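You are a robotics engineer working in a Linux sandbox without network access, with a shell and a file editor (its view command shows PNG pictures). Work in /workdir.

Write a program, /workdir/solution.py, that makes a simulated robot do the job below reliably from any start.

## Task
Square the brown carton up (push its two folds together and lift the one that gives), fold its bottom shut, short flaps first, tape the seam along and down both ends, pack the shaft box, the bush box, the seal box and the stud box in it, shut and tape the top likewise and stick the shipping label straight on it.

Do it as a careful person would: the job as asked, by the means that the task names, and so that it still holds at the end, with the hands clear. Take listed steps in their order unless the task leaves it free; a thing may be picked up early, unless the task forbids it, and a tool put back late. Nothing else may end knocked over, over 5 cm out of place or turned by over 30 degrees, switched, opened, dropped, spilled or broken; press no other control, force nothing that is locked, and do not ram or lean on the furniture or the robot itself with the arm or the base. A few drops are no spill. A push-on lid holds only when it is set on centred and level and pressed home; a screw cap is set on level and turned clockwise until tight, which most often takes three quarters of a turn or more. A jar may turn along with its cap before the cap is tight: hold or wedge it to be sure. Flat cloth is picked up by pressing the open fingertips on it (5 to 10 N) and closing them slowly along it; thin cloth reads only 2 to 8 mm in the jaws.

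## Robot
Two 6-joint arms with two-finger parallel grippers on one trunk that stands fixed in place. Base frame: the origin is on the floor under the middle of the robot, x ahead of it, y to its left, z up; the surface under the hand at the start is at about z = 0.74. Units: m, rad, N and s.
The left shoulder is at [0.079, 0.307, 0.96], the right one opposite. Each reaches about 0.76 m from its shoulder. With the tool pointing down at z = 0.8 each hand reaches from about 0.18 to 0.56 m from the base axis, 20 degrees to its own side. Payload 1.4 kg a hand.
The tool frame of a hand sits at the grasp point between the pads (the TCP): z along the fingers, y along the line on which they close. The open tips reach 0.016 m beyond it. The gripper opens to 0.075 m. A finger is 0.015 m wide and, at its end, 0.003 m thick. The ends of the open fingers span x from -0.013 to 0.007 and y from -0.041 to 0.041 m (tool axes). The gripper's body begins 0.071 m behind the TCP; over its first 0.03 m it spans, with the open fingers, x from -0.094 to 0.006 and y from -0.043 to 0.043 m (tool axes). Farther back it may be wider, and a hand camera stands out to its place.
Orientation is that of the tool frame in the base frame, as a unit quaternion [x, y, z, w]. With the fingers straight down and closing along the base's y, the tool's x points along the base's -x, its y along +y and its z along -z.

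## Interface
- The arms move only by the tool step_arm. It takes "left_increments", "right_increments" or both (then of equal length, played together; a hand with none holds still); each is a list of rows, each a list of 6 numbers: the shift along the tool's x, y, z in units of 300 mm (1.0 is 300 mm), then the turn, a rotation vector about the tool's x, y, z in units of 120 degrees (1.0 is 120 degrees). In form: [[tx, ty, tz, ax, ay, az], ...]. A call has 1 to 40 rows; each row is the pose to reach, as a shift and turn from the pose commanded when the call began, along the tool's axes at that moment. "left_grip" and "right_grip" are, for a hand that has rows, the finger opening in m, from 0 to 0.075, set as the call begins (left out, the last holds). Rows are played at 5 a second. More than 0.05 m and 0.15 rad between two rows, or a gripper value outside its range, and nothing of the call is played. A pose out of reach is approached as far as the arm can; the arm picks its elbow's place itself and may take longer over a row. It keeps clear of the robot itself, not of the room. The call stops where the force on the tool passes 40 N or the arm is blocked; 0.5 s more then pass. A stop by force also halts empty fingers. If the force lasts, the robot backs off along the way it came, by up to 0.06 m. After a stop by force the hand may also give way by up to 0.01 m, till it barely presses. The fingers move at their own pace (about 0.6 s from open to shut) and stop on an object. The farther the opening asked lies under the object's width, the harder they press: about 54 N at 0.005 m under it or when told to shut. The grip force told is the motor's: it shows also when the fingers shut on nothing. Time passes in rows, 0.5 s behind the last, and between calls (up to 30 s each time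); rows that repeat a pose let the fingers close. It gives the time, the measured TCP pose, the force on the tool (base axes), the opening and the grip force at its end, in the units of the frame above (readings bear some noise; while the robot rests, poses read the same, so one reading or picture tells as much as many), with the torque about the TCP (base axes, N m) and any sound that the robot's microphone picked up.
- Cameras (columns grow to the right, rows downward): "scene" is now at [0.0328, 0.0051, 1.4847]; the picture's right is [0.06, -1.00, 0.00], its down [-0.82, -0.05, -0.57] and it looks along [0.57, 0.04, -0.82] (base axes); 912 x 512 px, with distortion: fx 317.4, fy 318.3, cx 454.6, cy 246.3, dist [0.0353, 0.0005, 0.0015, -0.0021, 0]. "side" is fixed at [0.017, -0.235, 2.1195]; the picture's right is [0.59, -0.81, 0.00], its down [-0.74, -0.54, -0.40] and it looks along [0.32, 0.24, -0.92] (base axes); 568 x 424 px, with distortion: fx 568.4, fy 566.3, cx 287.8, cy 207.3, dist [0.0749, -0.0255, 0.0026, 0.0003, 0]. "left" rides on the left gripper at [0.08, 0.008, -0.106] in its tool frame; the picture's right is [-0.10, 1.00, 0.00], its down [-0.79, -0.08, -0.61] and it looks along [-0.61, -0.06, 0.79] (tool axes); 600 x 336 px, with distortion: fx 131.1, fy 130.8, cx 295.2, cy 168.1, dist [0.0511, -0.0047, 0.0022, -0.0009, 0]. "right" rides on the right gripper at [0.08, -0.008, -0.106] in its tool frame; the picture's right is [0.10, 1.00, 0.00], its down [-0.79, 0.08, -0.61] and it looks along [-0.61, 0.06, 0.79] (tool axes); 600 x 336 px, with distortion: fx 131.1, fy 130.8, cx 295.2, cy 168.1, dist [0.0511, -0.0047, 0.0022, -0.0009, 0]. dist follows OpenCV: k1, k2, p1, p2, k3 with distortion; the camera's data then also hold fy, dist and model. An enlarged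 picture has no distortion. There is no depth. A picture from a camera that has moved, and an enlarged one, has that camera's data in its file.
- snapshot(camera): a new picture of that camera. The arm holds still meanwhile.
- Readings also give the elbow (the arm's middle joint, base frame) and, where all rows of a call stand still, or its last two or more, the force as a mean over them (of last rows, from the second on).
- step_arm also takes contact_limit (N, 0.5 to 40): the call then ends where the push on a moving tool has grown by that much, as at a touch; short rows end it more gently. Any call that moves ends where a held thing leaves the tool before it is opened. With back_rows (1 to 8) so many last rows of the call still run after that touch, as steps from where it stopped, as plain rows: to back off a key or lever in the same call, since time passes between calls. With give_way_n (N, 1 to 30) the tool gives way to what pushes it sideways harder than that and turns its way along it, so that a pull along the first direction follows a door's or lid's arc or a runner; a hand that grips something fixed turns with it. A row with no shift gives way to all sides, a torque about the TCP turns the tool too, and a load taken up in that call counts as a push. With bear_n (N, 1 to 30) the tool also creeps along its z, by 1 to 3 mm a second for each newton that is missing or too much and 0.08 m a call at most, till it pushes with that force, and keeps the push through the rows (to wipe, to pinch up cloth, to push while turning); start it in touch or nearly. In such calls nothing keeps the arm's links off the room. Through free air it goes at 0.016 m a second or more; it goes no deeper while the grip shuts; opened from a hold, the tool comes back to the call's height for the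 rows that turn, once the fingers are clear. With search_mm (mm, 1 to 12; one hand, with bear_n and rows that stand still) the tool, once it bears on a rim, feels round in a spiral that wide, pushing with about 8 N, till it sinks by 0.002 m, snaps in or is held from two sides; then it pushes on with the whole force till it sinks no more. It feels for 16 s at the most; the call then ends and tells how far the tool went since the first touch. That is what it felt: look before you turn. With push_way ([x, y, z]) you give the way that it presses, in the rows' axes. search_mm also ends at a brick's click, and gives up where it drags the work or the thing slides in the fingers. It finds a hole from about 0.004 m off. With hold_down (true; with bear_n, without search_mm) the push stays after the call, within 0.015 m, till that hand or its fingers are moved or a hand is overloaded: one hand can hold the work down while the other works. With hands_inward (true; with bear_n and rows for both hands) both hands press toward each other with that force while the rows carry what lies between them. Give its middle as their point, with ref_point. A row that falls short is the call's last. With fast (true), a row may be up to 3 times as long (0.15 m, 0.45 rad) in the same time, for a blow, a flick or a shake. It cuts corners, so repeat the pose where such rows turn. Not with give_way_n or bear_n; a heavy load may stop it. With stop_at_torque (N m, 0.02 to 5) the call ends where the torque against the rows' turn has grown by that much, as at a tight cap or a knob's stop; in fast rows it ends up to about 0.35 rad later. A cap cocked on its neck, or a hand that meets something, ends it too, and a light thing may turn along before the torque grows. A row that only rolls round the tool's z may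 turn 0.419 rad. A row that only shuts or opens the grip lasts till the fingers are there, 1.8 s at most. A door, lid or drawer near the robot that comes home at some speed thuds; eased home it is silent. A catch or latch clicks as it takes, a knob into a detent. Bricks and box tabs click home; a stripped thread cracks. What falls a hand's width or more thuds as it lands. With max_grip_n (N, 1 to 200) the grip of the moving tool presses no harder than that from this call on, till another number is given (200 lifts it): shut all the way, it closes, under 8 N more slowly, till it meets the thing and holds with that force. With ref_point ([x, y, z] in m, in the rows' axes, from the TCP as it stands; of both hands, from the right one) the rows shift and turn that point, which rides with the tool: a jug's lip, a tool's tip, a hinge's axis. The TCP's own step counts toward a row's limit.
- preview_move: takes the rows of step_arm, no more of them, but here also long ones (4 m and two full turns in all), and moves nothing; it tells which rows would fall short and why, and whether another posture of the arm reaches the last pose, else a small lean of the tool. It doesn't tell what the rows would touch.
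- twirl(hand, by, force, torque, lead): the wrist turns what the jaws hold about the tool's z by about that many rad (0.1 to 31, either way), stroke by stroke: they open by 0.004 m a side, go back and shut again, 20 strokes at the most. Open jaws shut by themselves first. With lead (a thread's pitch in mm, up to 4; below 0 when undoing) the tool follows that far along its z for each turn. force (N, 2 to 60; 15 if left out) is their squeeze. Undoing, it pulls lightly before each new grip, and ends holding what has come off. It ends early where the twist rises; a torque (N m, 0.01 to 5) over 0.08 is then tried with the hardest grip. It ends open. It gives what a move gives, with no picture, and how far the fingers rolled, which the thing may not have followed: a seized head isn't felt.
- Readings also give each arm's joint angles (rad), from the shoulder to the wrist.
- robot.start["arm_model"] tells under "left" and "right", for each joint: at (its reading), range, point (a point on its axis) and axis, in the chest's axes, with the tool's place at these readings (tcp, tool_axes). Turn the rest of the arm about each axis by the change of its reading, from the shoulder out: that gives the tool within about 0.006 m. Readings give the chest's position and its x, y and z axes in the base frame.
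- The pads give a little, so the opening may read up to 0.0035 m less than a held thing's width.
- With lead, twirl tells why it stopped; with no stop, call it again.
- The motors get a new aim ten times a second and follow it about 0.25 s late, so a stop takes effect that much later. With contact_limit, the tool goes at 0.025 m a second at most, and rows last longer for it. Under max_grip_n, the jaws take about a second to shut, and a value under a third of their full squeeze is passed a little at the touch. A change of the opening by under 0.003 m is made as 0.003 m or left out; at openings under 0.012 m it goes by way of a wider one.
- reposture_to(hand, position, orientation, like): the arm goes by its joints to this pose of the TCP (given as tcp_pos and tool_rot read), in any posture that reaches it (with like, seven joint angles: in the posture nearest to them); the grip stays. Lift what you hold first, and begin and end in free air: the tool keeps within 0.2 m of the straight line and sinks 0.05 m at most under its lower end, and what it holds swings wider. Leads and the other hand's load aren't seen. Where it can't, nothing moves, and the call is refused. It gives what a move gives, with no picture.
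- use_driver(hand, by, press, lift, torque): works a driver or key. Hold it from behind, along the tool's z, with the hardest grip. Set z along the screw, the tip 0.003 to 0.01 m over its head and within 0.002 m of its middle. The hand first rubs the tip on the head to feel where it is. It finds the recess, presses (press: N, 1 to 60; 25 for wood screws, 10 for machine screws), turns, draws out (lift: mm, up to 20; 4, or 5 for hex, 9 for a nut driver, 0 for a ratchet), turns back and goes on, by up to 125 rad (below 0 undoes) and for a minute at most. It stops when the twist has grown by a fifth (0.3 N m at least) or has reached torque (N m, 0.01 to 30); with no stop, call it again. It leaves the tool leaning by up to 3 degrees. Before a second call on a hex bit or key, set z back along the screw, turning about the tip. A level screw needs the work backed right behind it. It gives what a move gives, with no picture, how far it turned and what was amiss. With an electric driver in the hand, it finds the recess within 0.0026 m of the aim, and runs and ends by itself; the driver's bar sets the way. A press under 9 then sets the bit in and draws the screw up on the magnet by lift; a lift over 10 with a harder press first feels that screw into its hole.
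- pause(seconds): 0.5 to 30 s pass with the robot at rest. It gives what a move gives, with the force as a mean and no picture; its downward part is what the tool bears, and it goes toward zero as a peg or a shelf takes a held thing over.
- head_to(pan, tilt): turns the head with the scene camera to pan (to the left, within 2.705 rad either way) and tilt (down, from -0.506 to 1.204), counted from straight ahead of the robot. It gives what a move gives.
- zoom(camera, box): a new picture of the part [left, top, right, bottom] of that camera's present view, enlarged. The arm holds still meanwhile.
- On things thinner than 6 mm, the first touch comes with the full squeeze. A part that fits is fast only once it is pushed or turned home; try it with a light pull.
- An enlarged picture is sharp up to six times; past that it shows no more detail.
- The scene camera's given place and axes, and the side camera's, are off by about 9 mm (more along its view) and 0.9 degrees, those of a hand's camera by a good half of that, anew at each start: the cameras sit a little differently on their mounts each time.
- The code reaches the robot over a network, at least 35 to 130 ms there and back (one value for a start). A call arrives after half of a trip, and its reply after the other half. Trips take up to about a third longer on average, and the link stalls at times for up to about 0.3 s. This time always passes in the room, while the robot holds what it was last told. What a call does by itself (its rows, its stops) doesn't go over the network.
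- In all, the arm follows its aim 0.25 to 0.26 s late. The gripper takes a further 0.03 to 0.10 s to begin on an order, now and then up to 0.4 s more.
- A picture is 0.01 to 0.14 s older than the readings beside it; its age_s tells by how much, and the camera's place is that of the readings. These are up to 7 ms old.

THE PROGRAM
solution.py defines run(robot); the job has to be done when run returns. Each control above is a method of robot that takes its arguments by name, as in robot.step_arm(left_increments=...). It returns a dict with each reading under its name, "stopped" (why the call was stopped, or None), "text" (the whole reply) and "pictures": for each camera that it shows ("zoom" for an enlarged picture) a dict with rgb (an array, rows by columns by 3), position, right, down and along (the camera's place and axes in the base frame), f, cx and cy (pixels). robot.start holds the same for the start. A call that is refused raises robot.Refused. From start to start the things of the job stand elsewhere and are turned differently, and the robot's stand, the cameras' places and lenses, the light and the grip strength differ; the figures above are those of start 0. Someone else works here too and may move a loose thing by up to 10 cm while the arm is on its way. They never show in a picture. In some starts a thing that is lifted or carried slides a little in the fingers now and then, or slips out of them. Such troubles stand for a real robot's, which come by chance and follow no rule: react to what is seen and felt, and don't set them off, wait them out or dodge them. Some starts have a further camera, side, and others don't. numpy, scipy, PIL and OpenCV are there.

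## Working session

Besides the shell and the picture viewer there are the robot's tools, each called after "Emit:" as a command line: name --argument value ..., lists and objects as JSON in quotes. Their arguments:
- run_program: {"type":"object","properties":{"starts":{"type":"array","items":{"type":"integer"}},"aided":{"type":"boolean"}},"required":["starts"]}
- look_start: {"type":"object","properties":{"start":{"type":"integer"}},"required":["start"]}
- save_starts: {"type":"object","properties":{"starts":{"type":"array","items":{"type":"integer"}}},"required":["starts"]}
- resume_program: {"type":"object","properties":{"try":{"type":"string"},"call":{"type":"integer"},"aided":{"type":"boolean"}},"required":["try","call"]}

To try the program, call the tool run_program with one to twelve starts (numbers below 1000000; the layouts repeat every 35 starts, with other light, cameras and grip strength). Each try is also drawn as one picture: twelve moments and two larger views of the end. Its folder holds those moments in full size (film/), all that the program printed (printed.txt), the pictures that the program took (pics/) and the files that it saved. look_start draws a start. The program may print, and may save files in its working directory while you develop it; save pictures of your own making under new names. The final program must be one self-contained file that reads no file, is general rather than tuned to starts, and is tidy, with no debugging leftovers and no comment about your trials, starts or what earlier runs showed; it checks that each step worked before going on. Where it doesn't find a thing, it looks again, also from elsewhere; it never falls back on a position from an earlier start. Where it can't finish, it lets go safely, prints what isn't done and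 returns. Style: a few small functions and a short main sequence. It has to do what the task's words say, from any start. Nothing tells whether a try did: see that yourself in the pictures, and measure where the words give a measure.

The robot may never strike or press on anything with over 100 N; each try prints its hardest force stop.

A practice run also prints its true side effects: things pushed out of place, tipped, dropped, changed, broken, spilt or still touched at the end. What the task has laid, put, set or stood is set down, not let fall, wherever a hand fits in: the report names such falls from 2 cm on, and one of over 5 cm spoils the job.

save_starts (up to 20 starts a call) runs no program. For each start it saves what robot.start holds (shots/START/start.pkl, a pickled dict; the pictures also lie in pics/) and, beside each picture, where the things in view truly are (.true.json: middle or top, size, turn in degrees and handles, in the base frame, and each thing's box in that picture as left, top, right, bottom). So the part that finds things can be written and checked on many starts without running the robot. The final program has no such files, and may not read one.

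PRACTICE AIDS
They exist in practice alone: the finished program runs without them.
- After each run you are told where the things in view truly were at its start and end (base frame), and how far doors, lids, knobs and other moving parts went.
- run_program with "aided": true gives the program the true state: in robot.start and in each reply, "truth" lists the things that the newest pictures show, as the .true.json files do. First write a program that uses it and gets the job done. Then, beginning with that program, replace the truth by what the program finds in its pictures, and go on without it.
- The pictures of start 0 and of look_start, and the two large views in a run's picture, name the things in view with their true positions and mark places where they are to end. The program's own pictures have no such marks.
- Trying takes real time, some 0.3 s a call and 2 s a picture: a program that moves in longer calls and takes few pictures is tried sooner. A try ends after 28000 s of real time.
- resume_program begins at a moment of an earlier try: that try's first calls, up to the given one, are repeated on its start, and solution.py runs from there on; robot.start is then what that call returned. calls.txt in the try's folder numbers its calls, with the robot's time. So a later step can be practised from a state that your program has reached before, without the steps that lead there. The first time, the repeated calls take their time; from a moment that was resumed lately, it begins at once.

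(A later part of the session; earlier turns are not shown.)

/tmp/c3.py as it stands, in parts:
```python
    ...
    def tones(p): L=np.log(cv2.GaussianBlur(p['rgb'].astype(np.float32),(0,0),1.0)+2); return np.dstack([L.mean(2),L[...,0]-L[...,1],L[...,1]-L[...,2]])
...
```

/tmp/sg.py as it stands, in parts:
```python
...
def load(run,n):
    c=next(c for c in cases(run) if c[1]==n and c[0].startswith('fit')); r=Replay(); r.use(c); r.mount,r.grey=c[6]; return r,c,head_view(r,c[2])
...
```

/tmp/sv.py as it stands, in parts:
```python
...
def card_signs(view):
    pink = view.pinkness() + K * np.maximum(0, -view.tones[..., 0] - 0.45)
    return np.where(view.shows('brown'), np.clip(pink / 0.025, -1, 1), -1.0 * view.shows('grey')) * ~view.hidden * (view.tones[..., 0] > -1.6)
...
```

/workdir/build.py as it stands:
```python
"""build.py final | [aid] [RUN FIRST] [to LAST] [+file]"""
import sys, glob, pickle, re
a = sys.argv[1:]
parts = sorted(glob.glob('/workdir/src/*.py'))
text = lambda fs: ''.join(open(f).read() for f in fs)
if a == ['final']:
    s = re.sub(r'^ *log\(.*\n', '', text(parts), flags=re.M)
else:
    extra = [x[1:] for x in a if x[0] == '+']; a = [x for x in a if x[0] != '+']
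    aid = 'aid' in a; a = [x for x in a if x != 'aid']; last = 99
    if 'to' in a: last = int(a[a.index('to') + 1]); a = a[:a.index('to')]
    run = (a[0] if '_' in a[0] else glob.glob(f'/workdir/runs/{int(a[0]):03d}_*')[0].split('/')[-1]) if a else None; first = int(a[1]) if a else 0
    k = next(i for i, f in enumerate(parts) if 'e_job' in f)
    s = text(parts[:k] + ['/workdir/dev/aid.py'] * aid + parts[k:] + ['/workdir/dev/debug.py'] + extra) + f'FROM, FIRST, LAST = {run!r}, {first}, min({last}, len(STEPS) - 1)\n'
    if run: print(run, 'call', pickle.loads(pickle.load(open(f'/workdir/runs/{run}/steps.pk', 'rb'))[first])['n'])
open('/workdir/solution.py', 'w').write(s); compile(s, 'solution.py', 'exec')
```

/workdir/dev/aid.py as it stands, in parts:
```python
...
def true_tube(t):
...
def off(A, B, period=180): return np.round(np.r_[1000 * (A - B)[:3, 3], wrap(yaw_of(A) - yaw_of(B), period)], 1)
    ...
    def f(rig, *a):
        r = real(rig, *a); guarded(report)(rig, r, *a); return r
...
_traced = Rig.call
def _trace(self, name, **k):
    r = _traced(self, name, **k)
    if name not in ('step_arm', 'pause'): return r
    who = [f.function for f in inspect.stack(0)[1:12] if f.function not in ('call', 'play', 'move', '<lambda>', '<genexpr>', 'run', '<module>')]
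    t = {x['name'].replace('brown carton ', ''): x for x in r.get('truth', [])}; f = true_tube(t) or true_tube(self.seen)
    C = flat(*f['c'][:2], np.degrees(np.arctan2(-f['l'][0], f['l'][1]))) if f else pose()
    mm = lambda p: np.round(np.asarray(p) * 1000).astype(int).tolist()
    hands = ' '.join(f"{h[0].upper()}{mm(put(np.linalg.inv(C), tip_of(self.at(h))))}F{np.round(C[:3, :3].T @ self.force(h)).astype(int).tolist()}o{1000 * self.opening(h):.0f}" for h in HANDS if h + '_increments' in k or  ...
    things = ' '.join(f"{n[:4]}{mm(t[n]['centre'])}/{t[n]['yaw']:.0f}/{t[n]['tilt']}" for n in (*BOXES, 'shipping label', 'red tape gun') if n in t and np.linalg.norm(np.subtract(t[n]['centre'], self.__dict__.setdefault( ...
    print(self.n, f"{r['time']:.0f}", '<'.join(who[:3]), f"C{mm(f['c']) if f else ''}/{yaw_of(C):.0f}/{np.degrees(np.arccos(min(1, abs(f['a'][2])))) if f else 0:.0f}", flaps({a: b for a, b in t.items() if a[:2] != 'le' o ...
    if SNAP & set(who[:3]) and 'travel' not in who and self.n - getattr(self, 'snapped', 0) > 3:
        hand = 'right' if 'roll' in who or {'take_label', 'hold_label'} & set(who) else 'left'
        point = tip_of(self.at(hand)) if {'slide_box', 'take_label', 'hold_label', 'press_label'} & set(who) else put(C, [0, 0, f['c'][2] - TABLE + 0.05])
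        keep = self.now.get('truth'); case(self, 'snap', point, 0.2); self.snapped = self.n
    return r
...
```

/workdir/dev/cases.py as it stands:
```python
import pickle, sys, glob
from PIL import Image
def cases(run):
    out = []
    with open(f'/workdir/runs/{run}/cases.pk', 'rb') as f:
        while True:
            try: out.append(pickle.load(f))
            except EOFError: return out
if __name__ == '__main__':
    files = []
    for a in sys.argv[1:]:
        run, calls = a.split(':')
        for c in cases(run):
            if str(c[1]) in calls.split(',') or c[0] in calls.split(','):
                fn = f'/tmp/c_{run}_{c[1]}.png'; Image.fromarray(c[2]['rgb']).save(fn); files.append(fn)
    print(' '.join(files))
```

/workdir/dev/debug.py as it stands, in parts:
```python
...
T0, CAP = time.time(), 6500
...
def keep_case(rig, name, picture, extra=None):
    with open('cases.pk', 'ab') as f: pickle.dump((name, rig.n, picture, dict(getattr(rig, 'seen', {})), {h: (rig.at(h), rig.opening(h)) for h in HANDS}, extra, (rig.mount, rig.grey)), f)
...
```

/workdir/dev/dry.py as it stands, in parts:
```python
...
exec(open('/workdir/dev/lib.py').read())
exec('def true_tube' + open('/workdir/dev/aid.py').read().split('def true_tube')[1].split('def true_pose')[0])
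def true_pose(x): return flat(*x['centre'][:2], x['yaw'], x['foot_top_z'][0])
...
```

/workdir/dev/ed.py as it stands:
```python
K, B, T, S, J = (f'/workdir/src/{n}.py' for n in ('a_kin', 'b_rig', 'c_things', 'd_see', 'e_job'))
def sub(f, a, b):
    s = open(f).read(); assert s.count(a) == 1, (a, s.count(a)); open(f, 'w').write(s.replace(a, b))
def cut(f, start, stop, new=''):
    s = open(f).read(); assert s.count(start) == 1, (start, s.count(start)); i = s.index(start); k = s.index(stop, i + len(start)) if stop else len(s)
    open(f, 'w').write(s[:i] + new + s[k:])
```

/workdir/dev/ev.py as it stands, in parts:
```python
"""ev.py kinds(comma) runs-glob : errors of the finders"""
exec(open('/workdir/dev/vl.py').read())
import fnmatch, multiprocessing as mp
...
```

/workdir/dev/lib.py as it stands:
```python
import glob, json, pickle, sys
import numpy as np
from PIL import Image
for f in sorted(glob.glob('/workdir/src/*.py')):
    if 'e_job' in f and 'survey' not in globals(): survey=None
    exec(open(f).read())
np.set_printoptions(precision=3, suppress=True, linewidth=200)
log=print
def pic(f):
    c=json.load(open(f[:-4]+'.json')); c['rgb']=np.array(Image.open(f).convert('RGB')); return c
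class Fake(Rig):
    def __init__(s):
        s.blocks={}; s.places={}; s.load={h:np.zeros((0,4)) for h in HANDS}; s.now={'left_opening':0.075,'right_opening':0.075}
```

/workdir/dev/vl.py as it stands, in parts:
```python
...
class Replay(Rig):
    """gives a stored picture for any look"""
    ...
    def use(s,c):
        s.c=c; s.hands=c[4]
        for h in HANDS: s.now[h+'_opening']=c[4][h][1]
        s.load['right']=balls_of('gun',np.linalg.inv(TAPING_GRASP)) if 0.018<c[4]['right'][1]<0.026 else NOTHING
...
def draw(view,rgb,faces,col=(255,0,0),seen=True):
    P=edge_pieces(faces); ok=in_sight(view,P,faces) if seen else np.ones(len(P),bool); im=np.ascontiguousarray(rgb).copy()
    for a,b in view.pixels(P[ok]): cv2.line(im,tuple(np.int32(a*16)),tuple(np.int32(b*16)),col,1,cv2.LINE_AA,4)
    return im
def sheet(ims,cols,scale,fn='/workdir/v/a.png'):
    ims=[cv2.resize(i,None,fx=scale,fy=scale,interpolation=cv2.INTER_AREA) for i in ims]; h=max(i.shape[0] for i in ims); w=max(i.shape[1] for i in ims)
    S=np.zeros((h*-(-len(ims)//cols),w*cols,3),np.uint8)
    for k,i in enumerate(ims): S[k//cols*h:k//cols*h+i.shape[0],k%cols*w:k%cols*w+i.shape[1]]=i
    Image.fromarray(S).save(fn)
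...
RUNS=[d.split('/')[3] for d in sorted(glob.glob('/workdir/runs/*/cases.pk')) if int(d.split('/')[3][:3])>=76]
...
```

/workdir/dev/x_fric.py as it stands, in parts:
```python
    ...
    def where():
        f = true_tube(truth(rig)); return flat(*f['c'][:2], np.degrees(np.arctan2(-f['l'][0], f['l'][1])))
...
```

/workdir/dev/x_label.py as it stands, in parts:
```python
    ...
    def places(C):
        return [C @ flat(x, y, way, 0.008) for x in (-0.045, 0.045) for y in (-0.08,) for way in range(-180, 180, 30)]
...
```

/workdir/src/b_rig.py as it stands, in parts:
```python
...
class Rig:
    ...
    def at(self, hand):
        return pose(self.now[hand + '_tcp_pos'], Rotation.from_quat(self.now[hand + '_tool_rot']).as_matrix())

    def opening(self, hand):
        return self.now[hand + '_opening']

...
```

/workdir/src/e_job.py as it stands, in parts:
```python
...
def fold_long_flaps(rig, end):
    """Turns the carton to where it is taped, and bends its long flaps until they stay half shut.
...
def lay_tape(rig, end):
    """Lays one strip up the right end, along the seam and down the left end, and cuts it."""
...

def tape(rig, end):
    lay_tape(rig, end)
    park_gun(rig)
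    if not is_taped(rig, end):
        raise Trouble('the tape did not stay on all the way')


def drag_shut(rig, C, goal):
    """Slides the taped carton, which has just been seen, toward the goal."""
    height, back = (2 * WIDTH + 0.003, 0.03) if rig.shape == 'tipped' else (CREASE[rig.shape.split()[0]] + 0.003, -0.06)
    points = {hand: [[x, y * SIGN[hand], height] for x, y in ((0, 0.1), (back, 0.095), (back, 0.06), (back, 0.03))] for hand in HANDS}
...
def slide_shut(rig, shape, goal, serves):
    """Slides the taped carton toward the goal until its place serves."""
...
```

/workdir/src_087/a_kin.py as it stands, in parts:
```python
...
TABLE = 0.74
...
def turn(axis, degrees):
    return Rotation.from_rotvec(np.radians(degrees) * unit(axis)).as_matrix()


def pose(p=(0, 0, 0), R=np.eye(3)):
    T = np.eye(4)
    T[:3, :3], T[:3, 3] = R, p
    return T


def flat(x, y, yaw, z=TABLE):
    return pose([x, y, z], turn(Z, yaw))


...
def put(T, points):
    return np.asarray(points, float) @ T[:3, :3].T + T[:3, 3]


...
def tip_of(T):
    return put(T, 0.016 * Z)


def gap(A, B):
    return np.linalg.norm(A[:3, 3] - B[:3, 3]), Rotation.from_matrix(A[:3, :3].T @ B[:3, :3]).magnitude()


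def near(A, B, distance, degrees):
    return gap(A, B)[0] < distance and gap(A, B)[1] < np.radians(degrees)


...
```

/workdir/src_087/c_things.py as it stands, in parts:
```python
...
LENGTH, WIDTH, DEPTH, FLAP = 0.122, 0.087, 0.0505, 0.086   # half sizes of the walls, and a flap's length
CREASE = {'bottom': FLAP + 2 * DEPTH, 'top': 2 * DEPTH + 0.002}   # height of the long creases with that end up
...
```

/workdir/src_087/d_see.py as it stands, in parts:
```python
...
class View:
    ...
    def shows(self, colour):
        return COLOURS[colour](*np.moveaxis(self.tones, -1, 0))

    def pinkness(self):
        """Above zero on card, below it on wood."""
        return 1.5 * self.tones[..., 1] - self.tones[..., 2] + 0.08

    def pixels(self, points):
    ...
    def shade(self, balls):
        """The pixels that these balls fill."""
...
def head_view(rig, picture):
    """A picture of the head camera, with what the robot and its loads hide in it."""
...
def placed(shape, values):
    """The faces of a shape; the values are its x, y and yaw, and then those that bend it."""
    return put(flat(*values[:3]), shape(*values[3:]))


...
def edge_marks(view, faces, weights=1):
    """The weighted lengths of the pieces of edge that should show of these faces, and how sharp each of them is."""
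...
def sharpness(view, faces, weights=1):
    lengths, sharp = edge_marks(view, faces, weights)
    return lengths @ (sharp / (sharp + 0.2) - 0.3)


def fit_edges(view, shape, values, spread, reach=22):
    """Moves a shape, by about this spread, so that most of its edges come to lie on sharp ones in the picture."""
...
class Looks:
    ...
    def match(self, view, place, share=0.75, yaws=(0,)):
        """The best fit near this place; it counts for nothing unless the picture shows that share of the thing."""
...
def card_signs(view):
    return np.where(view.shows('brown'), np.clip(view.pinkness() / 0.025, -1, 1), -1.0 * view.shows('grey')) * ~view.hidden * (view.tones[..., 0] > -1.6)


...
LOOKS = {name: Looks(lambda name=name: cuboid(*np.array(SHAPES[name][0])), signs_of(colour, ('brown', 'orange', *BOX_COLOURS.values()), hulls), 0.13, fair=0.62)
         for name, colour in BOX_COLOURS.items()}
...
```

```bash
cd /workdir && for s in 162 164 167 170; do echo == $s; grep -n "RETRY\|FAIL\|Once more\|Gave\|taped\|NOT CUT\|^seam\|VISION BAD\|^hold" runs/087_start$s/o.txt | cut -c1-150 | head -24; done; cat dev/debug.py | head -70
```

```text
== 162
151:  VISION BAD flap left 202
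178:hold 0.013663593401435418 [  3.353  -4.182 -17.783] bbf=76 bw=92 fbf=52 lbf=99 lw=88 rbf=100
204:hold 0.0039531249062497754 [ -0.641   0.318 -14.711] bbf=89 bw=92 fbf=34 lbf=99 lw=88 rbf=100 rw=88
217:seam 2 1
237:NOT CUT
241:taped 0 0 bbf=53 bw=90 fbf=37 lbf=99 lw=90 rbf=100
253:RETRY 354 the carton is not to be seen as it should be None
263:  VISION BAD bottom ajar 367
264:RETRY 367 a place is out of reach None
272:  VISION BAD bottom ajar 385
== 164
224:  VISION BAD flap right 310
253:  VISION BAD flap left 372
279:hold -0.007279825453440077 [ 0.018  0.36  -9.484] bbf=90 bw=92 fbf=88 lbf=92 lw=88 rbf=95
302:hold -0.006439027194791055 [ -0.958  -0.154 -13.212] bbf=90 bw=92 fbf=90 lbf=92 lw=88 rbf=95 rw=88
316:seam 8 1
322:RETRY 473 the roller missed the carton None
329:  VISION BAD flap right 493
330:hold -0.007325162668107118 [  1.906  -1.247 -11.912] bbf=90 bw=92 fbf=90 lbf=92 lw=88 rbf=95
357:hold -0.007141301376305528 [ -0.795  -0.248 -13.284] bbf=90 bw=92 fbf=90 lbf=92 lw=88 rbf=95 rw=88
372:seam 10 1
378:RETRY 557 the roller missed the carton None
385:  VISION BAD flap far 580
386:  VISION BAD flap right 580
387:hold -0.007298611382064998 [  1.834  -1.086 -11.757] bbf=90 bw=92 fbf=90 lbf=92 lw=88 rbf=95
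411:hold -0.0074315198056834585 [ -0.928  -0.173 -13.139] bbf=90 bw=92 fbf=90 lbf=92 lw=88 rbf=95 rw=88
427:seam 9 1
== 167
163:  VISION BAD bottom folded 217
171:  VISION BAD flap left 236
197:hold 0.006169642246542154 [  2.973  -0.859 -14.168] bbf=54 bw=92 fbf=65 lbf=96 lw=88 rbf=99
232:RETRY 322 an arm was stopped on its way None
241:  VISION BAD flap left 348
242:hold -0.004732041182318288 [-1.078 -0.214 -7.654] bbf=88 btf=2 bw=92 fbf=89 ftf=5 lbf=95 lw=88 rbf=98
274:hold -0.000232178698284177 [ -1.216   0.775 -12.743] bbf=90 bw=89 fbf=53 ftf=3 lbf=95 lw=91 rbf=98 rw=91
300:RETRY 421 the roller missed the carton None
307:  VISION BAD flap right 444
308:hold 0.0003722708903636271 [  1.118  -2.341 -12.062] bbf=90 bw=88 fbf=90 ftf=3 lbf=95 lw=92 rbf=98
== 170
150:  VISION BAD flap left 214
176:hold -0.010670778399909594 [-0.054  0.289 -8.996] bbf=53 bw=92 fbf=90 lbf=94 lw=88 rbf=99
204:hold -0.00980785057617117 [ -2.02   -0.229 -11.97 ] bbf=90 btf=10 bw=89 fbf=91 lbf=94 lw=91 rbf=100 rw=91
220:seam 7 1
256:taped 0 1 bbf=90 bw=89 fbf=90 lbf=94 lw=91 rbf=99
259:  VISION BAD bottom shut 356
260:taped shares (np.float64(0.57356608478803), np.float64(0.0))
261:is_taped False {'near': 90.3, 'right': 99.2}
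262:RETRY 357 the tape did not stay on all the way None
269:  VISION BAD bottom ajar 369
270:hold -0.007158022953897999 [  2.646   0.017 -12.383] bbf=90 bw=89 fbf=90 lbf=94 lw=91 rbf=99
273:RETRY 379 a place is out of reach None
280:  VISION BAD flap right 399
281:hold -0.00700111584479601 [  2.412  -0.008 -12.267] bbf=90 bw=89 fbf=90 lbf=94 lw=91 rbf=99


# ---- development only
import pickle, time, traceback
from PIL import Image
np.set_printoptions(precision=3, suppress=True, linewidth=200)
T0, CAP = time.time(), 6500
def log(*a): print(*a, file=open('o.txt', 'a'))
def shot(rig, name, camera='scene'):
    Image.fromarray(rig.call('snapshot', camera=camera)['pictures'][camera]['rgb']).save(name + '.png')
_call = Rig.call
def call(self, name, **k):
    if time.time() - T0 > CAP: raise SystemExit
    self.n = getattr(self, 'n', 0) + 1; r = _call(self, name, **k)
    for camera, picture in (r.get('pictures') or {}).items():
        self.picture = picture
        if camera == 'left': self.left_picture = picture
    short = [v for a, v in r.items() if 'out of reach' in a]
    if r.get('stopped') or short: log('  STOP', self.n, str(r['stopped'])[:100], [x[:100] for x in short])
    return r
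Rig.call = call
def keep_case(rig, name, picture, extra=None):
    with open('cases.pk', 'ab') as f: pickle.dump((name, rig.n, picture, dict(getattr(rig, 'seen', {})), {h: (rig.at(h), rig.opening(h)) for h in HANDS}, extra, (rig.mount, rig.grey)), f)
def keep_match(looks, view, values, quality, shown):
    name = next(k for k, v in LOOKS.items() if v is looks); keep_case(RIG, 'fit ' + name, RIG.picture, (values, quality, shown)); return f'{name} @{RIG.n}'
def keep_plate(*a): return ''
for _name in ('truth', 'flaps', 'true_shear', 'turn_report', 'roller_report'): globals().setdefault(_name, lambda *a: '')
def run(robot):
    try: run_(robot)
    except SystemExit: log('TIME CAP')
def run_(robot):
    global STEPS, RIG
    RIG = rig = Rig(robot); states = {}
    if 'choose' in globals(): STEPS = choose(rig) or STEPS
    if FROM:
        states = {k: v for k, v in pickle.load(open(f'/workdir/runs/{FROM}/steps.pk', 'rb')).items() if k <= FIRST}
        state = pickle.loads(states[FIRST]); state['now'].update(rig.now); rig.__dict__.update(state)
    def keep(i):
        states[i] = pickle.dumps({**{k: v for k, v in rig.__dict__.items() if k not in ('robot', 'picture', 'left_picture')}, 'now': {k: v for k, v in rig.now.items() if k not in ('pictures', 'text')}})
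        pickle.dump(states, open('steps.pk', 'wb'))
    for i, (name, step) in list(enumerate(STEPS))[FIRST:LAST + 1]:
        keep(i); log(f'== {i} {name}: call {getattr(rig, "n", 0)} t {rig.now["time"]:.0f} cpu {time.process_time():.0f} real {time.time() - T0:.0f}')
        try: attempt(rig, step)
        except Exception:
            log(traceback.format_exc()[-900:]); shot(rig, f'fail{i}')
            try: let_go(rig)
            except Exception: log(traceback.format_exc()[-400:]); return
            if i < 9 or time.time() - T0 > 5000: return
    keep(i + 1); log(f'== {i + 1} end: call {rig.n} t {rig.now["time"]:.0f} real {time.time() - T0:.0f}')
    if 'extra' in globals(): extra(rig)
IDS = {0: (0.715, 0.474), 1: (0.628, 0.256), 2: (0.681, 0.296), 3: (0.618, 0.419), 4: (0.514, 0.372), 5: (0.657, 0.217), 6: (0.479, 0.432), 7: (0.678, 0.203), 8: (0.653, 0.43), 9: (0.573, 0.331), 10: (0.731, 0.395), 11: (0.6, 0.187), 12: (0.474, 0.52), 13: (0.656, 0.513), 14: (0.576, 0.382), 15: (0.595, 0.473), 16: (0.575, 0.201), 17: (0.651, 0.368), 18: (0.563, 0.183), 19: (0.605, 0.214), 20: (0.662, 0.332), 21: (0.704, 0.321), 22: (0.412, 0.265), 23: (0.738, 0.358), 24: (0.559, 0.278), 25: (0.53, 0.38), 26: (0.72, 0.479), 27: (0.393, 0.534), 28: (0.616, 0.397), 29: (0.576, 0.41), 30: (0.654, 0.459), 31: (0.648, 0.315), 32: (0.541, 0.229), 33: (0.555, 0.318), 34: (0.573, 0.582)}
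def layout(rig):
    c = truth(rig)['shaft box']['centre'][:2]; return min(IDS, key=lambda s: np.hypot(*np.subtract(IDS[s], c)))
```

```bash
cd /workdir && cat > /tmp/e2.py <<'E'
exec(open('/workdir/dev/ed.py').read())
sub(J, '''def tape(rig, end):
    lay_tape(rig, end)
''', '''def tape(rig, end):
    """Tapes the carton, after bringing it back to its place if an earlier strip has dragged it off."""
    place = rig.places[end + ' taping']
    if not near(rig.places['carton'], place, 0.06, 20):
        if rig.shape == end + ' shut':
            slide_shut(rig, rig.shape, place, lambda C, tries: near(C, place, 0.03, 10))
        else:
            fold_long_flaps(rig, end)
    lay_tape(rig, end)
''')
A='/workdir/dev/aid.py'; D='/workdir/dev/debug.py'
sub(A, "    if name not in ('step_arm', 'pause'): return r\n", "    if name not in ('step_arm', 'pause') or not self.seen: return r\n    if name == 'step_arm' and 'hold_down<bring_gun' in '<'.join(f.function for f in inspect.stack(0)[1:9]) and k.get('left_increments') and 0.02 < self.opening('left'):\n        up = tip_of(self.at('left'))[2] - TABLE - CREASE[self.shape.split()[0]]\n        if up > 0.04 or 'left_grip' not in k:\n            _traced(self, 'snapshot', camera='left'); keep_case(self, 'hold ' + self.shape, self.left_picture, (self.places['carton'], self.flaps, self.astray))\n")
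sub(D, "    if time.time() - T0 > CAP: raise SystemExit\n", "    if time.time() - T0 > CAP and 'truth' in self.robot.start: raise SystemExit\n")
sub(D, "            if i < 9 or time.time() - T0 > 5000: return\n", "            if i < 9 or time.time() - T0 > 5000 or 'truth' not in robot.start: return\n")
E
python3 /tmp/e2.py; python3 build.py aid; cat dev/dry.py | head -60; ls /tmp/sv*.pk
```

```text
"""dry.py [noise] layouts... : runs the job on an ideal robot and reports reach and clearance."""
import sys, time, traceback, inspect
exec(open('/workdir/dev/lib.py').read())
exec('def true_tube' + open('/workdir/dev/aid.py').read().split('def true_tube')[1].split('def true_pose')[0])
def true_pose(x): return flat(*x['centre'][:2], x['yaw'], x['foot_top_z'][0])
def show(T): return f'({T[0,3]:.2f},{T[1,3]:.2f},{yaw_of(T):.0f})'
LAY = pickle.load(open('/workdir/dev/layouts.pk', 'rb'))
class Robot:
    def __init__(s, start):
        s.start = start; s.T = {h: pose(start[h + '_tcp_pos'], Rotation.from_quat(start[h + '_tool_rot']).as_matrix()) for h in HANDS}
        s.open = {h: 0.075 for h in HANDS}; s.t = 0; s.width = 0; s.worst = {}; s.cpu = time.process_time()
    def reply(s):
        r = {'stopped': None, 'time': s.t}
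        for h in HANDS: r.update({h + '_tcp_pos': s.T[h][:3, 3], h + '_tool_rot': Rotation.from_matrix(s.T[h][:3, :3]).as_quat(), h + '_opening': s.open[h]})
        return r
    def flag(s, what, v):
        who = [f.function for f in inspect.stack(0)[2:9] if f.function not in ('call', 'play', 'move', 'step_arm', 'track', 'shift', '<lambda>', 'grip', 'wrapped')][:2]
        k = (what, '<'.join(who)); s.worst[k] = min(v, s.worst.get(k, 9))
    def step_arm(s, **a):
        rows = {}
        for h in HANDS:
            if h + '_grip' in a: s.open[h] = max(a[h + '_grip'], s.width if a[h + '_grip'] == 0 else 0)
            if h + '_increments' not in a: continue
            inc = np.array(a[h + '_increments']); P = [s.T[h] @ pose(r[:3] * 0.3, Rotation.from_rotvec(r[3:] * np.radians(120)).as_matrix()) for r in inc]
            if any(d > 0.05 or g > 0.15 for d, g in map(gap, [s.T[h]] + P, P)): s.flag('STEP', -1)
            rows[h] = P; s.T[h] = P[-1]; n = len(P)
        balls = {}
        for h in HANDS:
            q = np.array([joints(h, T) for T in rows.get(h, [s.T[h]])]); balls[h] = arm_balls(h, q, s.rig.riding(h, s.open[h]))
            if h not in rows: continue
            m = np.minimum(q - LOW, HIGH - q).min(0)
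            if m.min() < -0.03: s.flag(f'{h[0]} joint{m.argmin() + 1}', m.min())
            for name, bl in [('body', BODY)] + list(s.rig.blocks.items()):
                if name in ('carton', 'table') or name == s.target: continue
                c = clearance(balls[h], bl).min()
                if c < (-0.006 if name == 'body' else -0.002): s.flag(f'{h[0]} {name}', c)
        c = min(clearance(balls['left'][min(i, len(balls['left']) - 1)][None], [], balls['right'][min(i, len(balls['right']) - 1)])[0] for i in range(0, n, 2))
        if c < 0.005: s.flag('arms', c)
        s.t += n / 5 + 0.6; return s.reply()
    def pause(s, seconds): s.t += seconds; return s.reply()
    def head_to(s, **a): s.t += 1; return s.reply()
def jitter(T, d, a): return pose(T[:3, 3] + NOISE * np.r_[RNG.uniform(-d, d, 2), 0], turn(Z, NOISE * RNG.uniform(-a, a)) @ T[:3, :3])
def find(rig, name): return note(rig, name, rig.places[name])
def has_moved(rig, hand, name): return False
def find_carton(rig, shape=None): shape = shape or rig.shape; rig.skew = 0; rig.flaps = find_flaps(rig, None, shape.split()[0]); return note(rig, 'carton', rig.places['carton'], shape)
def find_held_carton(rig, shape): return find_carton(rig, shape)
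def is_taped(rig, end): find_carton(rig, end + ' shut'); return True
def stands_up(*a): return True
def how_it_lies(rig): return rig.shape
def label_waits(*a): return True
def is_packed(*a): return True
def taped_share(*a): return 1
def find_laid_label(rig, P): return P
def find_tube(rig): return note_tube(rig, rig.places['carton'], rig.shear)
def true_shear(rig): return rig.shear
def find_roller(*a): return None
def find_packed(*a): pass
def find_flaps(rig, C, end): return dict(rig.__dict__.setdefault('bent', {}).get(end, dict(left=0, right=0, far=0, near=0)))
def _bent(rig, on, spans, *a):
    who = inspect.stack(0)[2]; end = who.frame.f_locals['end']; a = find_flaps(rig, None, end)
ls: cannot access '/tmp/sv*.pk': No such file or directory
```

```bash
cd /workdir && for i in $(seq 50); do ls /tmp/sv0.0.pk /tmp/sv0.12.pk >/dev/null 2>&1 && break; sleep 5; done; python3 - <<'E'
import pickle,numpy as np
a=pickle.load(open('/tmp/sv0.0.pk','rb')); b=pickle.load(open('/tmp/sv0.12.pk','rb'))
print(len(a),len(b))
for n,r in(('0',a),('.12',b)):
    e=np.array([x[3:] for x in r]); print(n,'bad',((e[:,0]>16)|(abs(e[:,1])>6)).sum(),'bad&believed',(((e[:,0]>16)|(abs(e[:,1])>6))&(e[:,2]>0.6)).sum(),'median',np.median(abs(e),0))
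for x,y in zip(a,b):
    if (x[3]>16 or abs(x[4])>6)!=(y[3]>16 or abs(y[4])>6): print(x,y[3:])
E
```

```text
188 188
0 bad 18 bad&believed 5 median [3.   0.8  0.72]
.12 bad 8 bad&believed 5 median [3.   0.8  0.74]
('084_start93', 461, 'tipped', 16, np.float64(-1.5), np.float64(0.62)) (17, np.float64(-1.5), np.float64(0.63))
('087_start152', 188, 'tube', 88, np.float64(0.8), np.float64(0.64)) (4, np.float64(0.1), np.float64(0.98))
('087_start159', 184, 'bottom folded', 83, np.float64(1.2), np.float64(0.47)) (5, np.float64(1.5), np.float64(0.79))
('087_start159', 187, 'bottom folded', 50, np.float64(1.1), np.float64(0.46)) (4, np.float64(1.6), np.float64(0.82))
('087_start159', 188, 'bottom folded', 82, np.float64(1.4), np.float64(0.49)) (4, np.float64(1.5), np.float64(0.8))
('087_start159', 191, 'bottom folded', 84, np.float64(1.4), np.float64(0.44)) (3, np.float64(1.5), np.float64(0.83))
('087_start159', 523, 'top folded', 49, np.float64(-0.8), np.float64(0.52)) (2, np.float64(-0.9), np.float64(0.76))
('087_start165', 273, 'bottom folded', 16, np.float64(-0.2), np.float64(0.0)) (17, np.float64(-2.6), np.float64(0.0))
('087_start165', 290, 'bottom folded', 17, np.float64(-0.5), np.float64(0.0)) (5, np.float64(0.5), np.float64(0.0))
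('087_start167', 214, 'bottom folded', 84, np.float64(0.9), np.float64(0.51)) (3, np.float64(0.8), np.float64(0.81))
('087_start167', 216, 'bottom folded', 84, np.float64(0.8), np.float64(0.49)) (2, np.float64(0.8), np.float64(0.76))
('087_start167', 218, 'bottom folded', 83, np.float64(0.9), np.float64(0.51)) (2, np.float64(0.6), np.float64(0.8))
('087_start167', 220, 'bottom folded', 83, np.float64(0.9), np.float64(0.53)) (2, np.float64(0.7), np.float64(0.79))
('087_start167', 221, 'bottom folded', 86, np.float64(0.4), np.float64(0.43)) (3, np.float64(0.7), np.float64(0.8))
```

```bash
cd /workdir && cat > /tmp/e3.py <<'E'
exec(open('/workdir/dev/ed.py').read())
sub(S, '''    return np.where(view.shows('brown'), np.clip(view.pinkness() / 0.025, -1, 1), -1.0 * view.shows('grey')) * ~view.hidden * (view.tones[..., 0] > -1.6)
''', '''    """Card is pinker than wood, though less so in the shade."""
    pink = view.pinkness() + 0.12 * np.maximum(0, -view.tones[..., 0] - 0.45)
    return np.where(view.shows('brown'), np.clip(pink / 0.025, -1, 1), -1.0 * view.shows('grey')) * ~view.hidden * (view.tones[..., 0] > -1.6)
''')
E
python3 /tmp/e3.py; python3 - <<'E'
import pickle,numpy as np
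a=pickle.load(open('/tmp/sv0.0.pk','rb')); b=pickle.load(open('/tmp/sv0.12.pk','rb'))
for x,y in zip(a,b):
    if y[3]>12 or abs(y[4])>5: print(y[:4],float(y[4]),float(y[5]),'was',x[3],float(x[4]),float(x[5]))
E
python3 build.py aid; (python3 dev/dry.py 1 18 31 33 > /tmp/d0 2>&1 &); python3 dev/dry.py 1 18 22 12 > /tmp/d1 2>&1; sleep 8; cut -c1-330 /tmp/d0 /tmp/d1
```

```text
('084_start120', 527, 'tipped', 22) -1.0 0.5 was 22 -1.0 0.5
('084_start139', 514, 'tube', 113) -89.8 0.55 was 112 89.9 0.53
('084_start93', 461, 'tipped', 17) -1.5 0.63 was 16 -1.5 0.62
('087_start152', 186, 'tube', 40) 0.8 0.86 was 88 0.4 0.64
('087_start152', 190, 'tube', 40) 0.1 0.85 was 88 0.6 0.67
('087_start152', 195, 'tube', 40) 0.7 0.87 was 88 0.7 0.63
('087_start152', 197, 'tube', 40) 0.2 0.87 was 40 0.2 0.8
('087_start165', 273, 'bottom folded', 17) -2.6 0.0 was 16 -0.2 0.0
('087_start165', 430, 'bottom folded', 14) 1.9 0.0 was 14 2.6 0.0
('087_start165', 608, 'bottom folded', 13) 2.9 0.0 was 16 0.5 0.0
('087_start165', 687, 'bottom folded', 14) 3.5 0.0 was 16 2.4 0.0
('087_start165', 704, 'bottom folded', 13) 0.9 0.0 was 13 1.3 0.0
label plan 45 -30 -90 30 | 31 t 1085 cpu 49 {'gun': 6, 'seal': 2, 'drag': 4, 'bush': 2, 'stud': 2, 'swin': 2, 'slid': 1, 'shaf': 1} (0.42,0.15,11) (0.44,0.00,0) (0.44,0.00,0) (0.42,-0.09,53)  arms -0.005 insist<roll
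label plan 10 30 90 30 | 22 t 1049 cpu 51 {'gun': 6, 'shaf': 2, 'drag': 3, 'seal': 2, 'swin': 2, 'bush': 1, 'stud': 1} (0.42,0.12,5) (0.44,0.00,0) (0.44,0.00,0) (0.42,-0.09,53)  
label plan 50 -45 -90 30 | 12 t 1136 cpu 53 {'gun': 6, 'seal': 2, 'drag': 6, 'shaf': 2, 'bush': 2, 'swin': 2, 'stud': 1} (0.42,0.12,5) (0.43,0.03,5) (0.43,0.03,5) (0.42,-0.09,53)  arms -0.005 insist<roll
```

```bash
cd /workdir && grep -n "" runs/087_start152/o.txt | sed -n '/== 3/,$p' | grep -v "lift\|crack\|turning" | cut -c1-140 | head -30; cat > /tmp/sg2.py <<'E'
exec(open('/workdir/dev/vl.py').read())
ims=[]
for n in (186,188):
    c=next(c for c in cases('087_start152') if c[1]==n and c[0].startswith('fit')); r=Replay(); r.use(c); r.mount,r.grey=c[6]; v=head_view(r,c[2])
    f=true_tube(c[3]); C=flat(*f['c'][:2],np.degrees(np.arctan2(-f['l'][0],f['l'][1])))@pose([0,0.087*np.cos(np.radians(f['s'])),0])
    s=card_signs(v); im=np.uint8(np.dstack([np.clip(s,0,1)*255,(s==0)*100,np.clip(-s,0,1)*255])); m=LOOKS['tube'].match(v,C,0.3); print(m.quality,m.bends,f['s'],(m.place-C)[:2,3])
    ims+=[draw(v,c[2]['rgb'],put(m.place,LOOKS['tube'].shape(*m.bends))),draw(v,im,put(C,LOOKS['tube'].shape(f['s'])),(0,255,0))]
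sheet(ims,2,0.7)
E
python3 /tmp/sg2.py
```

```text
111:== 3 squaring the carton: call 159 t 229 cpu 34 real 923
112:   match [0.421 0.102 4.894 3.303] 0.81 1.0 tube @160
113:tube (0.419 0.104 5) 2.0 off [ 1.8 -2.4  0.  -0.2] 1.3
114:   match [0.421 0.102 4.907 3.214] 0.81 1.0 tube @161
115:tube (0.419 0.104 5) 2.0 off [ 2.1 -2.3  0.  -0.2] 1.2
116:   match [   0.507    0.539 -175.   ] 0.98 1.0 shaft box @162
117:shaft box (0.503 0.538 -176) 0 off [3.8 0.6 0.  1. ]
118:   match [  0.249   0.349 -88.5  ] 0.8 1.0 bush box @163
119:bush box (0.247 0.349 -86) 0 off [ 2.4 -0.1  0.  -2.5]
120:   match [  0.377   0.54  -27.   ] 0.98 1.0 seal box @164
121:seal box (0.374 0.541 -27) 0 off [ 2.7 -0.7  0.   0. ]
122:   match [  0.243   0.467 -81.   ] 0.79 1.0 stud box @165
123:stud box (0.241 0.467 -80) 0 off [ 2.4 -0.4  0.  -1. ]
124:left in the way []
125:   match [0.421 0.102 4.891 3.401] 0.81 1.0 tube @166
126:tube (0.419 0.104 5) 2.0 off [ 1.8 -2.4  0.  -0.3] 1.4
127:hover -0.00420990257669729 -0.0014000000000000661 0.7350408559844421
136:   match [ 0.501  0.134  5.587 74.394] 0.63 0.75 tube @186
137:   match [ 0.501  0.134  5.517 74.285] 0.63 0.75 tube @188
138:   match [ 0.505  0.067  5.433 96.376] 0.67 0.75 tube @190
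139:   match [  0.577   0.103 -84.673  51.576] 0.87 0.5 tube @192
140:   match [  0.604   0.101 -85.165  26.894] 0.71 1.0 tube @193
141:tube (0.419 0.086 5) 87.9 off [185.1  14.9   0.  -89.7] -61.0
142:  VISION BAD tube 193
143:RETRY 193 a place is out of reach None
144:   match [  0.604   0.101 -85.178  27.   ] 0.71 1.0 tube @195
145:tube (0.419 0.086 5) 87.9 off [185.1  14.8   0.  -89.8] -60.9
146:  VISION BAD tube 195
147:RETRY 195 a place is out of reach None
148:   match [  0.604   0.101 -85.199  26.946] 0.7 1.0 tube @197
0.9625498942341932 [88.752] 87.90000000000002 [-0.001 -0.005]
0.9692472937184539 [88.937] 87.90000000000002 [-0.    -0.005]
```

View /workdir/v/a.png

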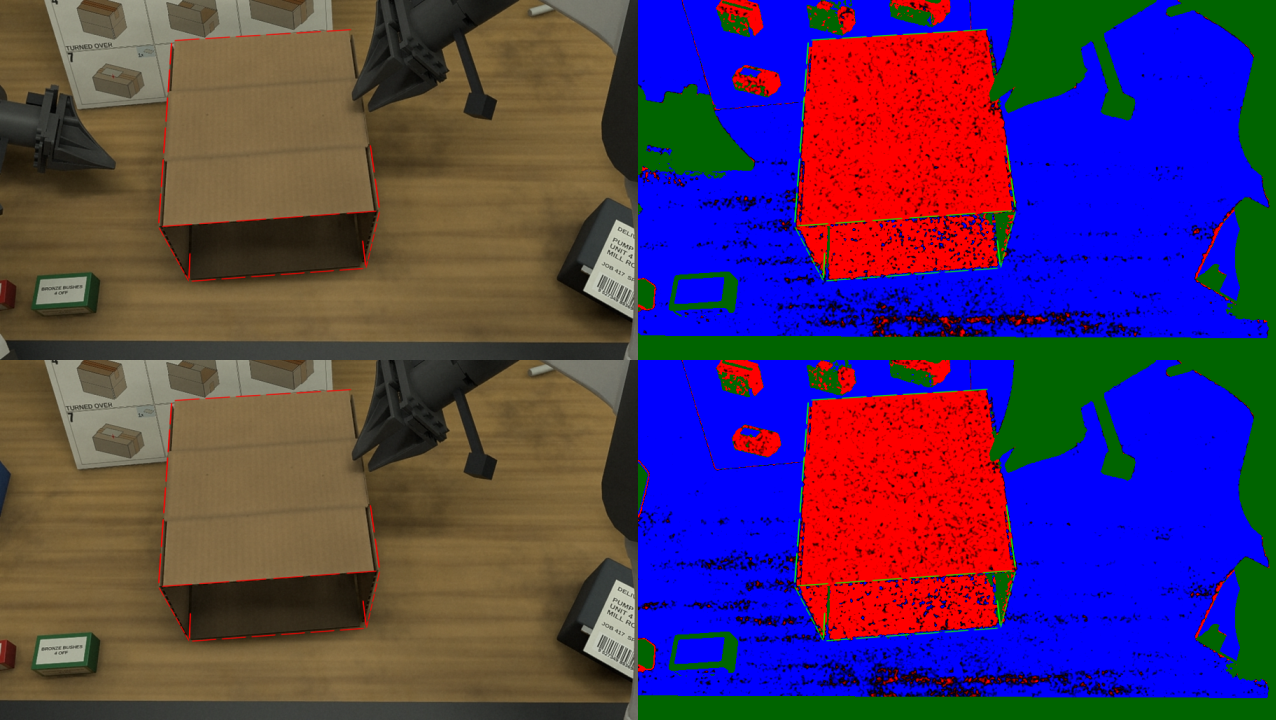

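```bash
cd /workdir && cat > /tmp/sg3.py <<'E'
exec(open('/workdir/dev/vl.py').read())
part=int(sys.argv[1]); rng=np.random.default_rng(part)
for run in sorted(r for r in RUNS if r[:3] in('084','087'))[part::2]:
    cs=[c for c in cases(run) if c[0]=='fit tube' and true_tube(c[3]) and true_tube(c[3])['s']>60 and abs(true_tube(c[3])['a'][2])<0.3 and c[1]<260][:1]
    for c in cs:
        r=Replay(); r.use(c); r.mount,r.grey=c[6]; v=head_view(r,c[2])
        f=true_tube(c[3]); C=flat(*f['c'][:2],np.degrees(np.arctan2(-f['l'][0],f['l'][1])))@pose([0,0.087*np.cos(np.radians(f['s'])),0]); row=[]
        for k in range(4):
            d=rng.normal(0,1,3); m=LOOKS['tube'].match(v,C@flat(0.01*d[0],0.012*d[1],2*d[2],0),0.3); row.append((round(m.bends[0]-f['s']),round(1000*gap(m.place,C)[0]),round(float(m.quality),2)))
        print(run,c[1],row,flush=True)
E
python3 /tmp/sg3.py 0 > /tmp/a0 & python3 /tmp/sg3.py 1 > /tmp/a1; wait; cat /tmp/a0 /tmp/a1
```

```text
084_start105 187 [(-1, 3, 0.96), (-1, 3, 0.96), (-1, 3, 0.96), (-1, 4, 0.96)]
084_start111 177 [(-13, 36, 0.83), (-13, 36, 0.83), (-13, 36, 0.81), (-13, 36, 0.84)]
084_start117 175 [(1, 6, 0.97), (1, 6, 0.97), (1, 6, 0.98), (1, 6, 0.97)]
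084_start123 187 [(0, 2, 0.95), (0, 1, 0.95), (0, 1, 0.95), (0, 1, 0.95)]
084_start131 140 [(-1, 3, 0.99), (-1, 3, 0.99), (-1, 4, 0.99), (-1, 4, 0.99)]
084_start87 240 [(0, 4, 0.96), (0, 3, 0.96), (0, 3, 0.96), (0, 3, 0.96)]
087_start145 187 [(-1, 3, 0.98), (-1, 3, 0.98), (-1, 3, 0.98), (-1, 3, 0.98)]
087_start151 162 [(1, 6, 0.96), (4, 13, 0.88), (1, 6, 0.96), (1, 6, 0.96)]
087_start153 141 [(-1, 3, 0.97), (-1, 3, 0.97), (-1, 3, 0.97), (-1, 3, 0.97)]
087_start162 146 [(0, 4, 0.94), (0, 3, 0.94), (-1, 3, 0.94), (0, 3, 0.94)]
087_start165 155 [(-1, 1, 0.96), (-1, 2, 0.96), (0, 2, 0.96), (0, 2, 0.96)]
087_start169 156 [(0, 4, 0.97), (0, 4, 0.97), (0, 4, 0.97), (0, 4, 0.97)]
084_start109 171 [(-1, 4, 0.94), (0, 4, 0.94), (0, 4, 0.94), (-1, 3, 0.94)]
084_start112 221 [(1, 7, 0.96), (1, 8, 0.96), (0, 5, 0.96), (1, 7, 0.96)]
084_start126 138 [(-1, 4, 0.98), (-1, 4, 0.98), (-1, 4, 0.98), (-1, 4, 0.98)]
084_start93 155 [(0, 2, 0.96), (0, 2, 0.96), (0, 2, 0.96), (0, 2, 0.96)]
087_start149 172 [(1, 6, 0.96), (0, 4, 0.96), (1, 5, 0.96), (1, 5, 0.96)]
087_start152 186 [(-13, 39, 0.83), (1, 3, 0.96), (-13, 37, 0.84), (-13, 37, 0.84)]
087_start159 144 [(0, 5, 0.96), (0, 5, 0.96), (0, 5, 0.96), (0, 5, 0.96)]
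087_start164 251 [(-1, 2, 0.96), (-1, 2, 0.96), (-1, 2, 0.96), (-1, 2, 0.96)]
087_start167 161 [(0, 6, 0.95), (0, 5, 0.95), (0, 6, 0.95), (0, 5, 0.95)]
087_start170 157 [(0, 3, 0.99), (0, 2, 0.99), (0, 3, 0.99), (0, 3, 0.99)]
```

```bash
cd /workdir && cat > /tmp/sg4.py <<'E'
exec(open('/workdir/dev/vl.py').read())
rng=np.random.default_rng(0)
def rt(view, signs, shape, values):
    print('outline',values.round(3))
    for _ in range(2):
        def sheared(shear):
            shift = 2 * WIDTH * (np.cos(np.radians(shear)) - np.cos(np.radians(values[3]))) * turn(Z, values[2]) @ Y
            return fit_edges(view, shape, np.r_[values[:3] + shift, shear], spread)
        spread = np.array([0.006, 0.006, 2, 3.5])
        fits = list(map(sheared, sorted({max(2, round(values[3]) + more) for more in range(-21, 29, 7)})))
        print([(round(f[3]),round(sharpness(view, placed(shape, f)))) for f in fits])
        values= fit_edges(view, shape, max(fits, key=lambda fit: sharpness(view, placed(shape, fit)) - 100 * (fit[3] < -2)), spread)
    return values
LOOKS['tube'].refine=rt
for run,n in (('084_start111',177),('087_start152',186),('087_start152',190)):
        c=next(c for c in cases(run) if c[1]==n and c[0].startswith('fit'))
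        r=Replay(); r.use(c); r.mount,r.grey=c[6]; v=head_view(r,c[2])
        f=true_tube(c[3]); C=flat(*f['c'][:2],np.degrees(np.arctan2(-f['l'][0],f['l'][1])))@pose([0,0.087*np.cos(np.radians(f['s'])),0])
        print(C[:2,3],f['s'],c[5][0])
        for k in range(2):
            d=rng.normal(0,1,3); m=LOOKS['tube'].match(v,C@flat(0.01*d[0],0.012*d[1],2*d[2],0),0.3); print((round(m.bends[0]-f['s']),round(1000*gap(m.place,C)[0]),round(float(m.quality),2)))
E
python3 /tmp/sg4.py
```

```text
[0.413 0.115] 87.2 [ 0.409  0.151  9.275 74.295]
outline [ 0.415  0.103  8.461 90.   ]
[(74, 501), (77, 404), (85, 474), (89, 465), (98, 377), (103, 319), (110, 286), (118, 154)]
[(57, 107), (62, 133), (70, 263), (74, 502), (81, 443), (88, 476), (96, 372), (101, 339)]
(-13, 36, 0.84)
outline [ 0.414  0.104  8.904 90.   ]
[(74, 499), (77, 410), (85, 495), (89, 480), (97, 380), (103, 326), (109, 296), (117, 153)]
[(57, 108), (62, 134), (70, 286), (74, 505), (82, 437), (88, 482), (96, 370), (99, 379)]
(-13, 36, 0.84)
[0.419 0.086] 87.90000000000002 [ 0.501  0.134  5.587 74.394]
outline [ 0.421  0.08   5.166 90.   ]
[(74, 480), (75, 386), (82, 409), (89, 465), (96, 352), (102, 338), (109, 286), (113, 233)]
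[(57, 76), (63, 141), (69, 266), (74, 473), (81, 408), (88, 471), (95, 356), (99, 401)]
(-14, 40, 0.86)
outline [ 0.42   0.079  4.157 89.625]
[(74, 471), (77, 381), (83, 402), (89, 462), (97, 354), (102, 326), (109, 300), (114, 225)]
[(57, 1), (63, 124), (69, 260), (75, 388), (81, 409), (88, 477), (95, 356), (99, 350)]
(0, 3, 0.98)
[0.419 0.086] 87.90000000000002 [ 0.505  0.067  5.433 96.376]
outline [ 0.419  0.083  5.082 88.5  ]
[(71, 354), (74, 439), (82, 437), (88, 519), (96, 399), (98, 397), (107, 349), (113, 251)]
[(70, 317), (75, 447), (82, 452), (89, 513), (96, 398), (98, 397), (107, 356), (112, 245)]
(1, 3, 0.98)
outline [ 0.421  0.079  4.941 90.   ]
[(74, 523), (76, 449), (82, 449), (89, 508), (96, 402), (102, 389), (109, 310), (116, 197)]
[(56, 108), (62, 148), (70, 344), (75, 447), (81, 444), (88, 522), (95, 397), (99, 407)]
(0, 3, 0.98)
```

```bash
cd /workdir && cat > /tmp/sg5.py <<'E'
exec(open('/workdir/dev/vl.py').read())
part=int(sys.argv[1]); rng=np.random.default_rng(part)
def support(view,faces):
    lengths, sharp = edge_marks(view, faces); return lengths @ (sharp > 0.07) / (lengths.sum() + 1)
def rt(view, signs, shape, values):
    def sheared(shear):
        shift = 2 * WIDTH * (np.cos(np.radians(shear)) - np.cos(np.radians(values[3]))) * turn(Z, values[2]) @ Y
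        return fit_edges(view, shape, np.r_[values[:3] + shift, shear], spread)
    spread = np.array([0.006, 0.006, 2, 3.5])
    fits = [f for f in map(sheared, sorted({max(2, round(values[3]) + more) for more in range(-21, 29, 7)}))]
    global ROW
    ROW=[(f,sharpness(view, placed(shape, f))-100*(f[3]<-2),support(view,placed(shape,f))) for f in fits]
    return values
LOOKS['tube'].refine=rt; out=[]
for run in sorted(r for r in RUNS if r[:3] in('083','084','087'))[part::2]:
    cs=[c for c in cases(run) if c[0]=='fit tube' and true_tube(c[3]) and abs(true_tube(c[3])['a'][2])<0.3 and c[1]<260 and c[5][2]>0.7]
    S=lambda c:true_tube(c[3])['s']
    cs=[c for c in cs if S(c)>60][:2]+[c for c in cs if 3.5<S(c)<=60][:3]+[c for c in cs if S(c)<=3.5][::4]
    for c in cs:
        r=Replay(); r.use(c); r.mount,r.grey=c[6]; v=head_view(r,c[2])
        f=true_tube(c[3]); C=flat(*f['c'][:2],np.degrees(np.arctan2(-f['l'][0],f['l'][1])))@pose([0,0.087*np.cos(np.radians(f['s'])),0])
        if np.linalg.norm(v.pixels(put(C,LOOKS['tube'].middle))-v.size/2)>120: continue
        d=rng.normal(0,1,3); LOOKS['tube'].match(v,C@flat(0.01*d[0],0.012*d[1],2*d[2],0),0.3); out.append((run,c[1],f['s'],C,ROW))
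pickle.dump(out,open(f'/tmp/tb{part}.pk','wb'))
E
python3 /tmp/sg5.py 0 & python3 /tmp/sg5.py 1; wait; python3 - <<'E'
import pickle,numpy as np
D=pickle.load(open('/tmp/tb0.pk','rb'))+pickle.load(open('/tmp/tb1.pk','rb')); print(len(D))
for name,key in [('plain',lambda r:r[1])]+[(f'+{w}',lambda r,w=w:r[1]+w*r[2]) for w in (300,600,1200)]+[(f'^{p}',lambda r,p=p:r[1]*r[2]**p) for p in (1,2)]:
    e=np.array([(max(row,key=key)[0][3]-s,s) for _,_,s,C,row in D])
    print(name,[(int((abs(e[m,0])>3.4).sum()),int((abs(e[m,0])>8).sum()),int(m.sum())) for m in (e[:,1]<=3.5,(e[:,1]>3.5)&(e[:,1]<=60),e[:,1]>60)])
E
```

```text
151
plain [(0, 0, 85), (0, 0, 0), (6, 5, 66)]
+300 [(0, 0, 85), (0, 0, 0), (1, 1, 66)]
+600 [(0, 0, 85), (0, 0, 0), (0, 0, 66)]
+1200 [(0, 0, 85), (0, 0, 0), (0, 0, 66)]
^1 [(0, 0, 85), (0, 0, 0), (0, 0, 66)]
^2 [(0, 0, 85), (0, 0, 0), (0, 0, 66)]
```

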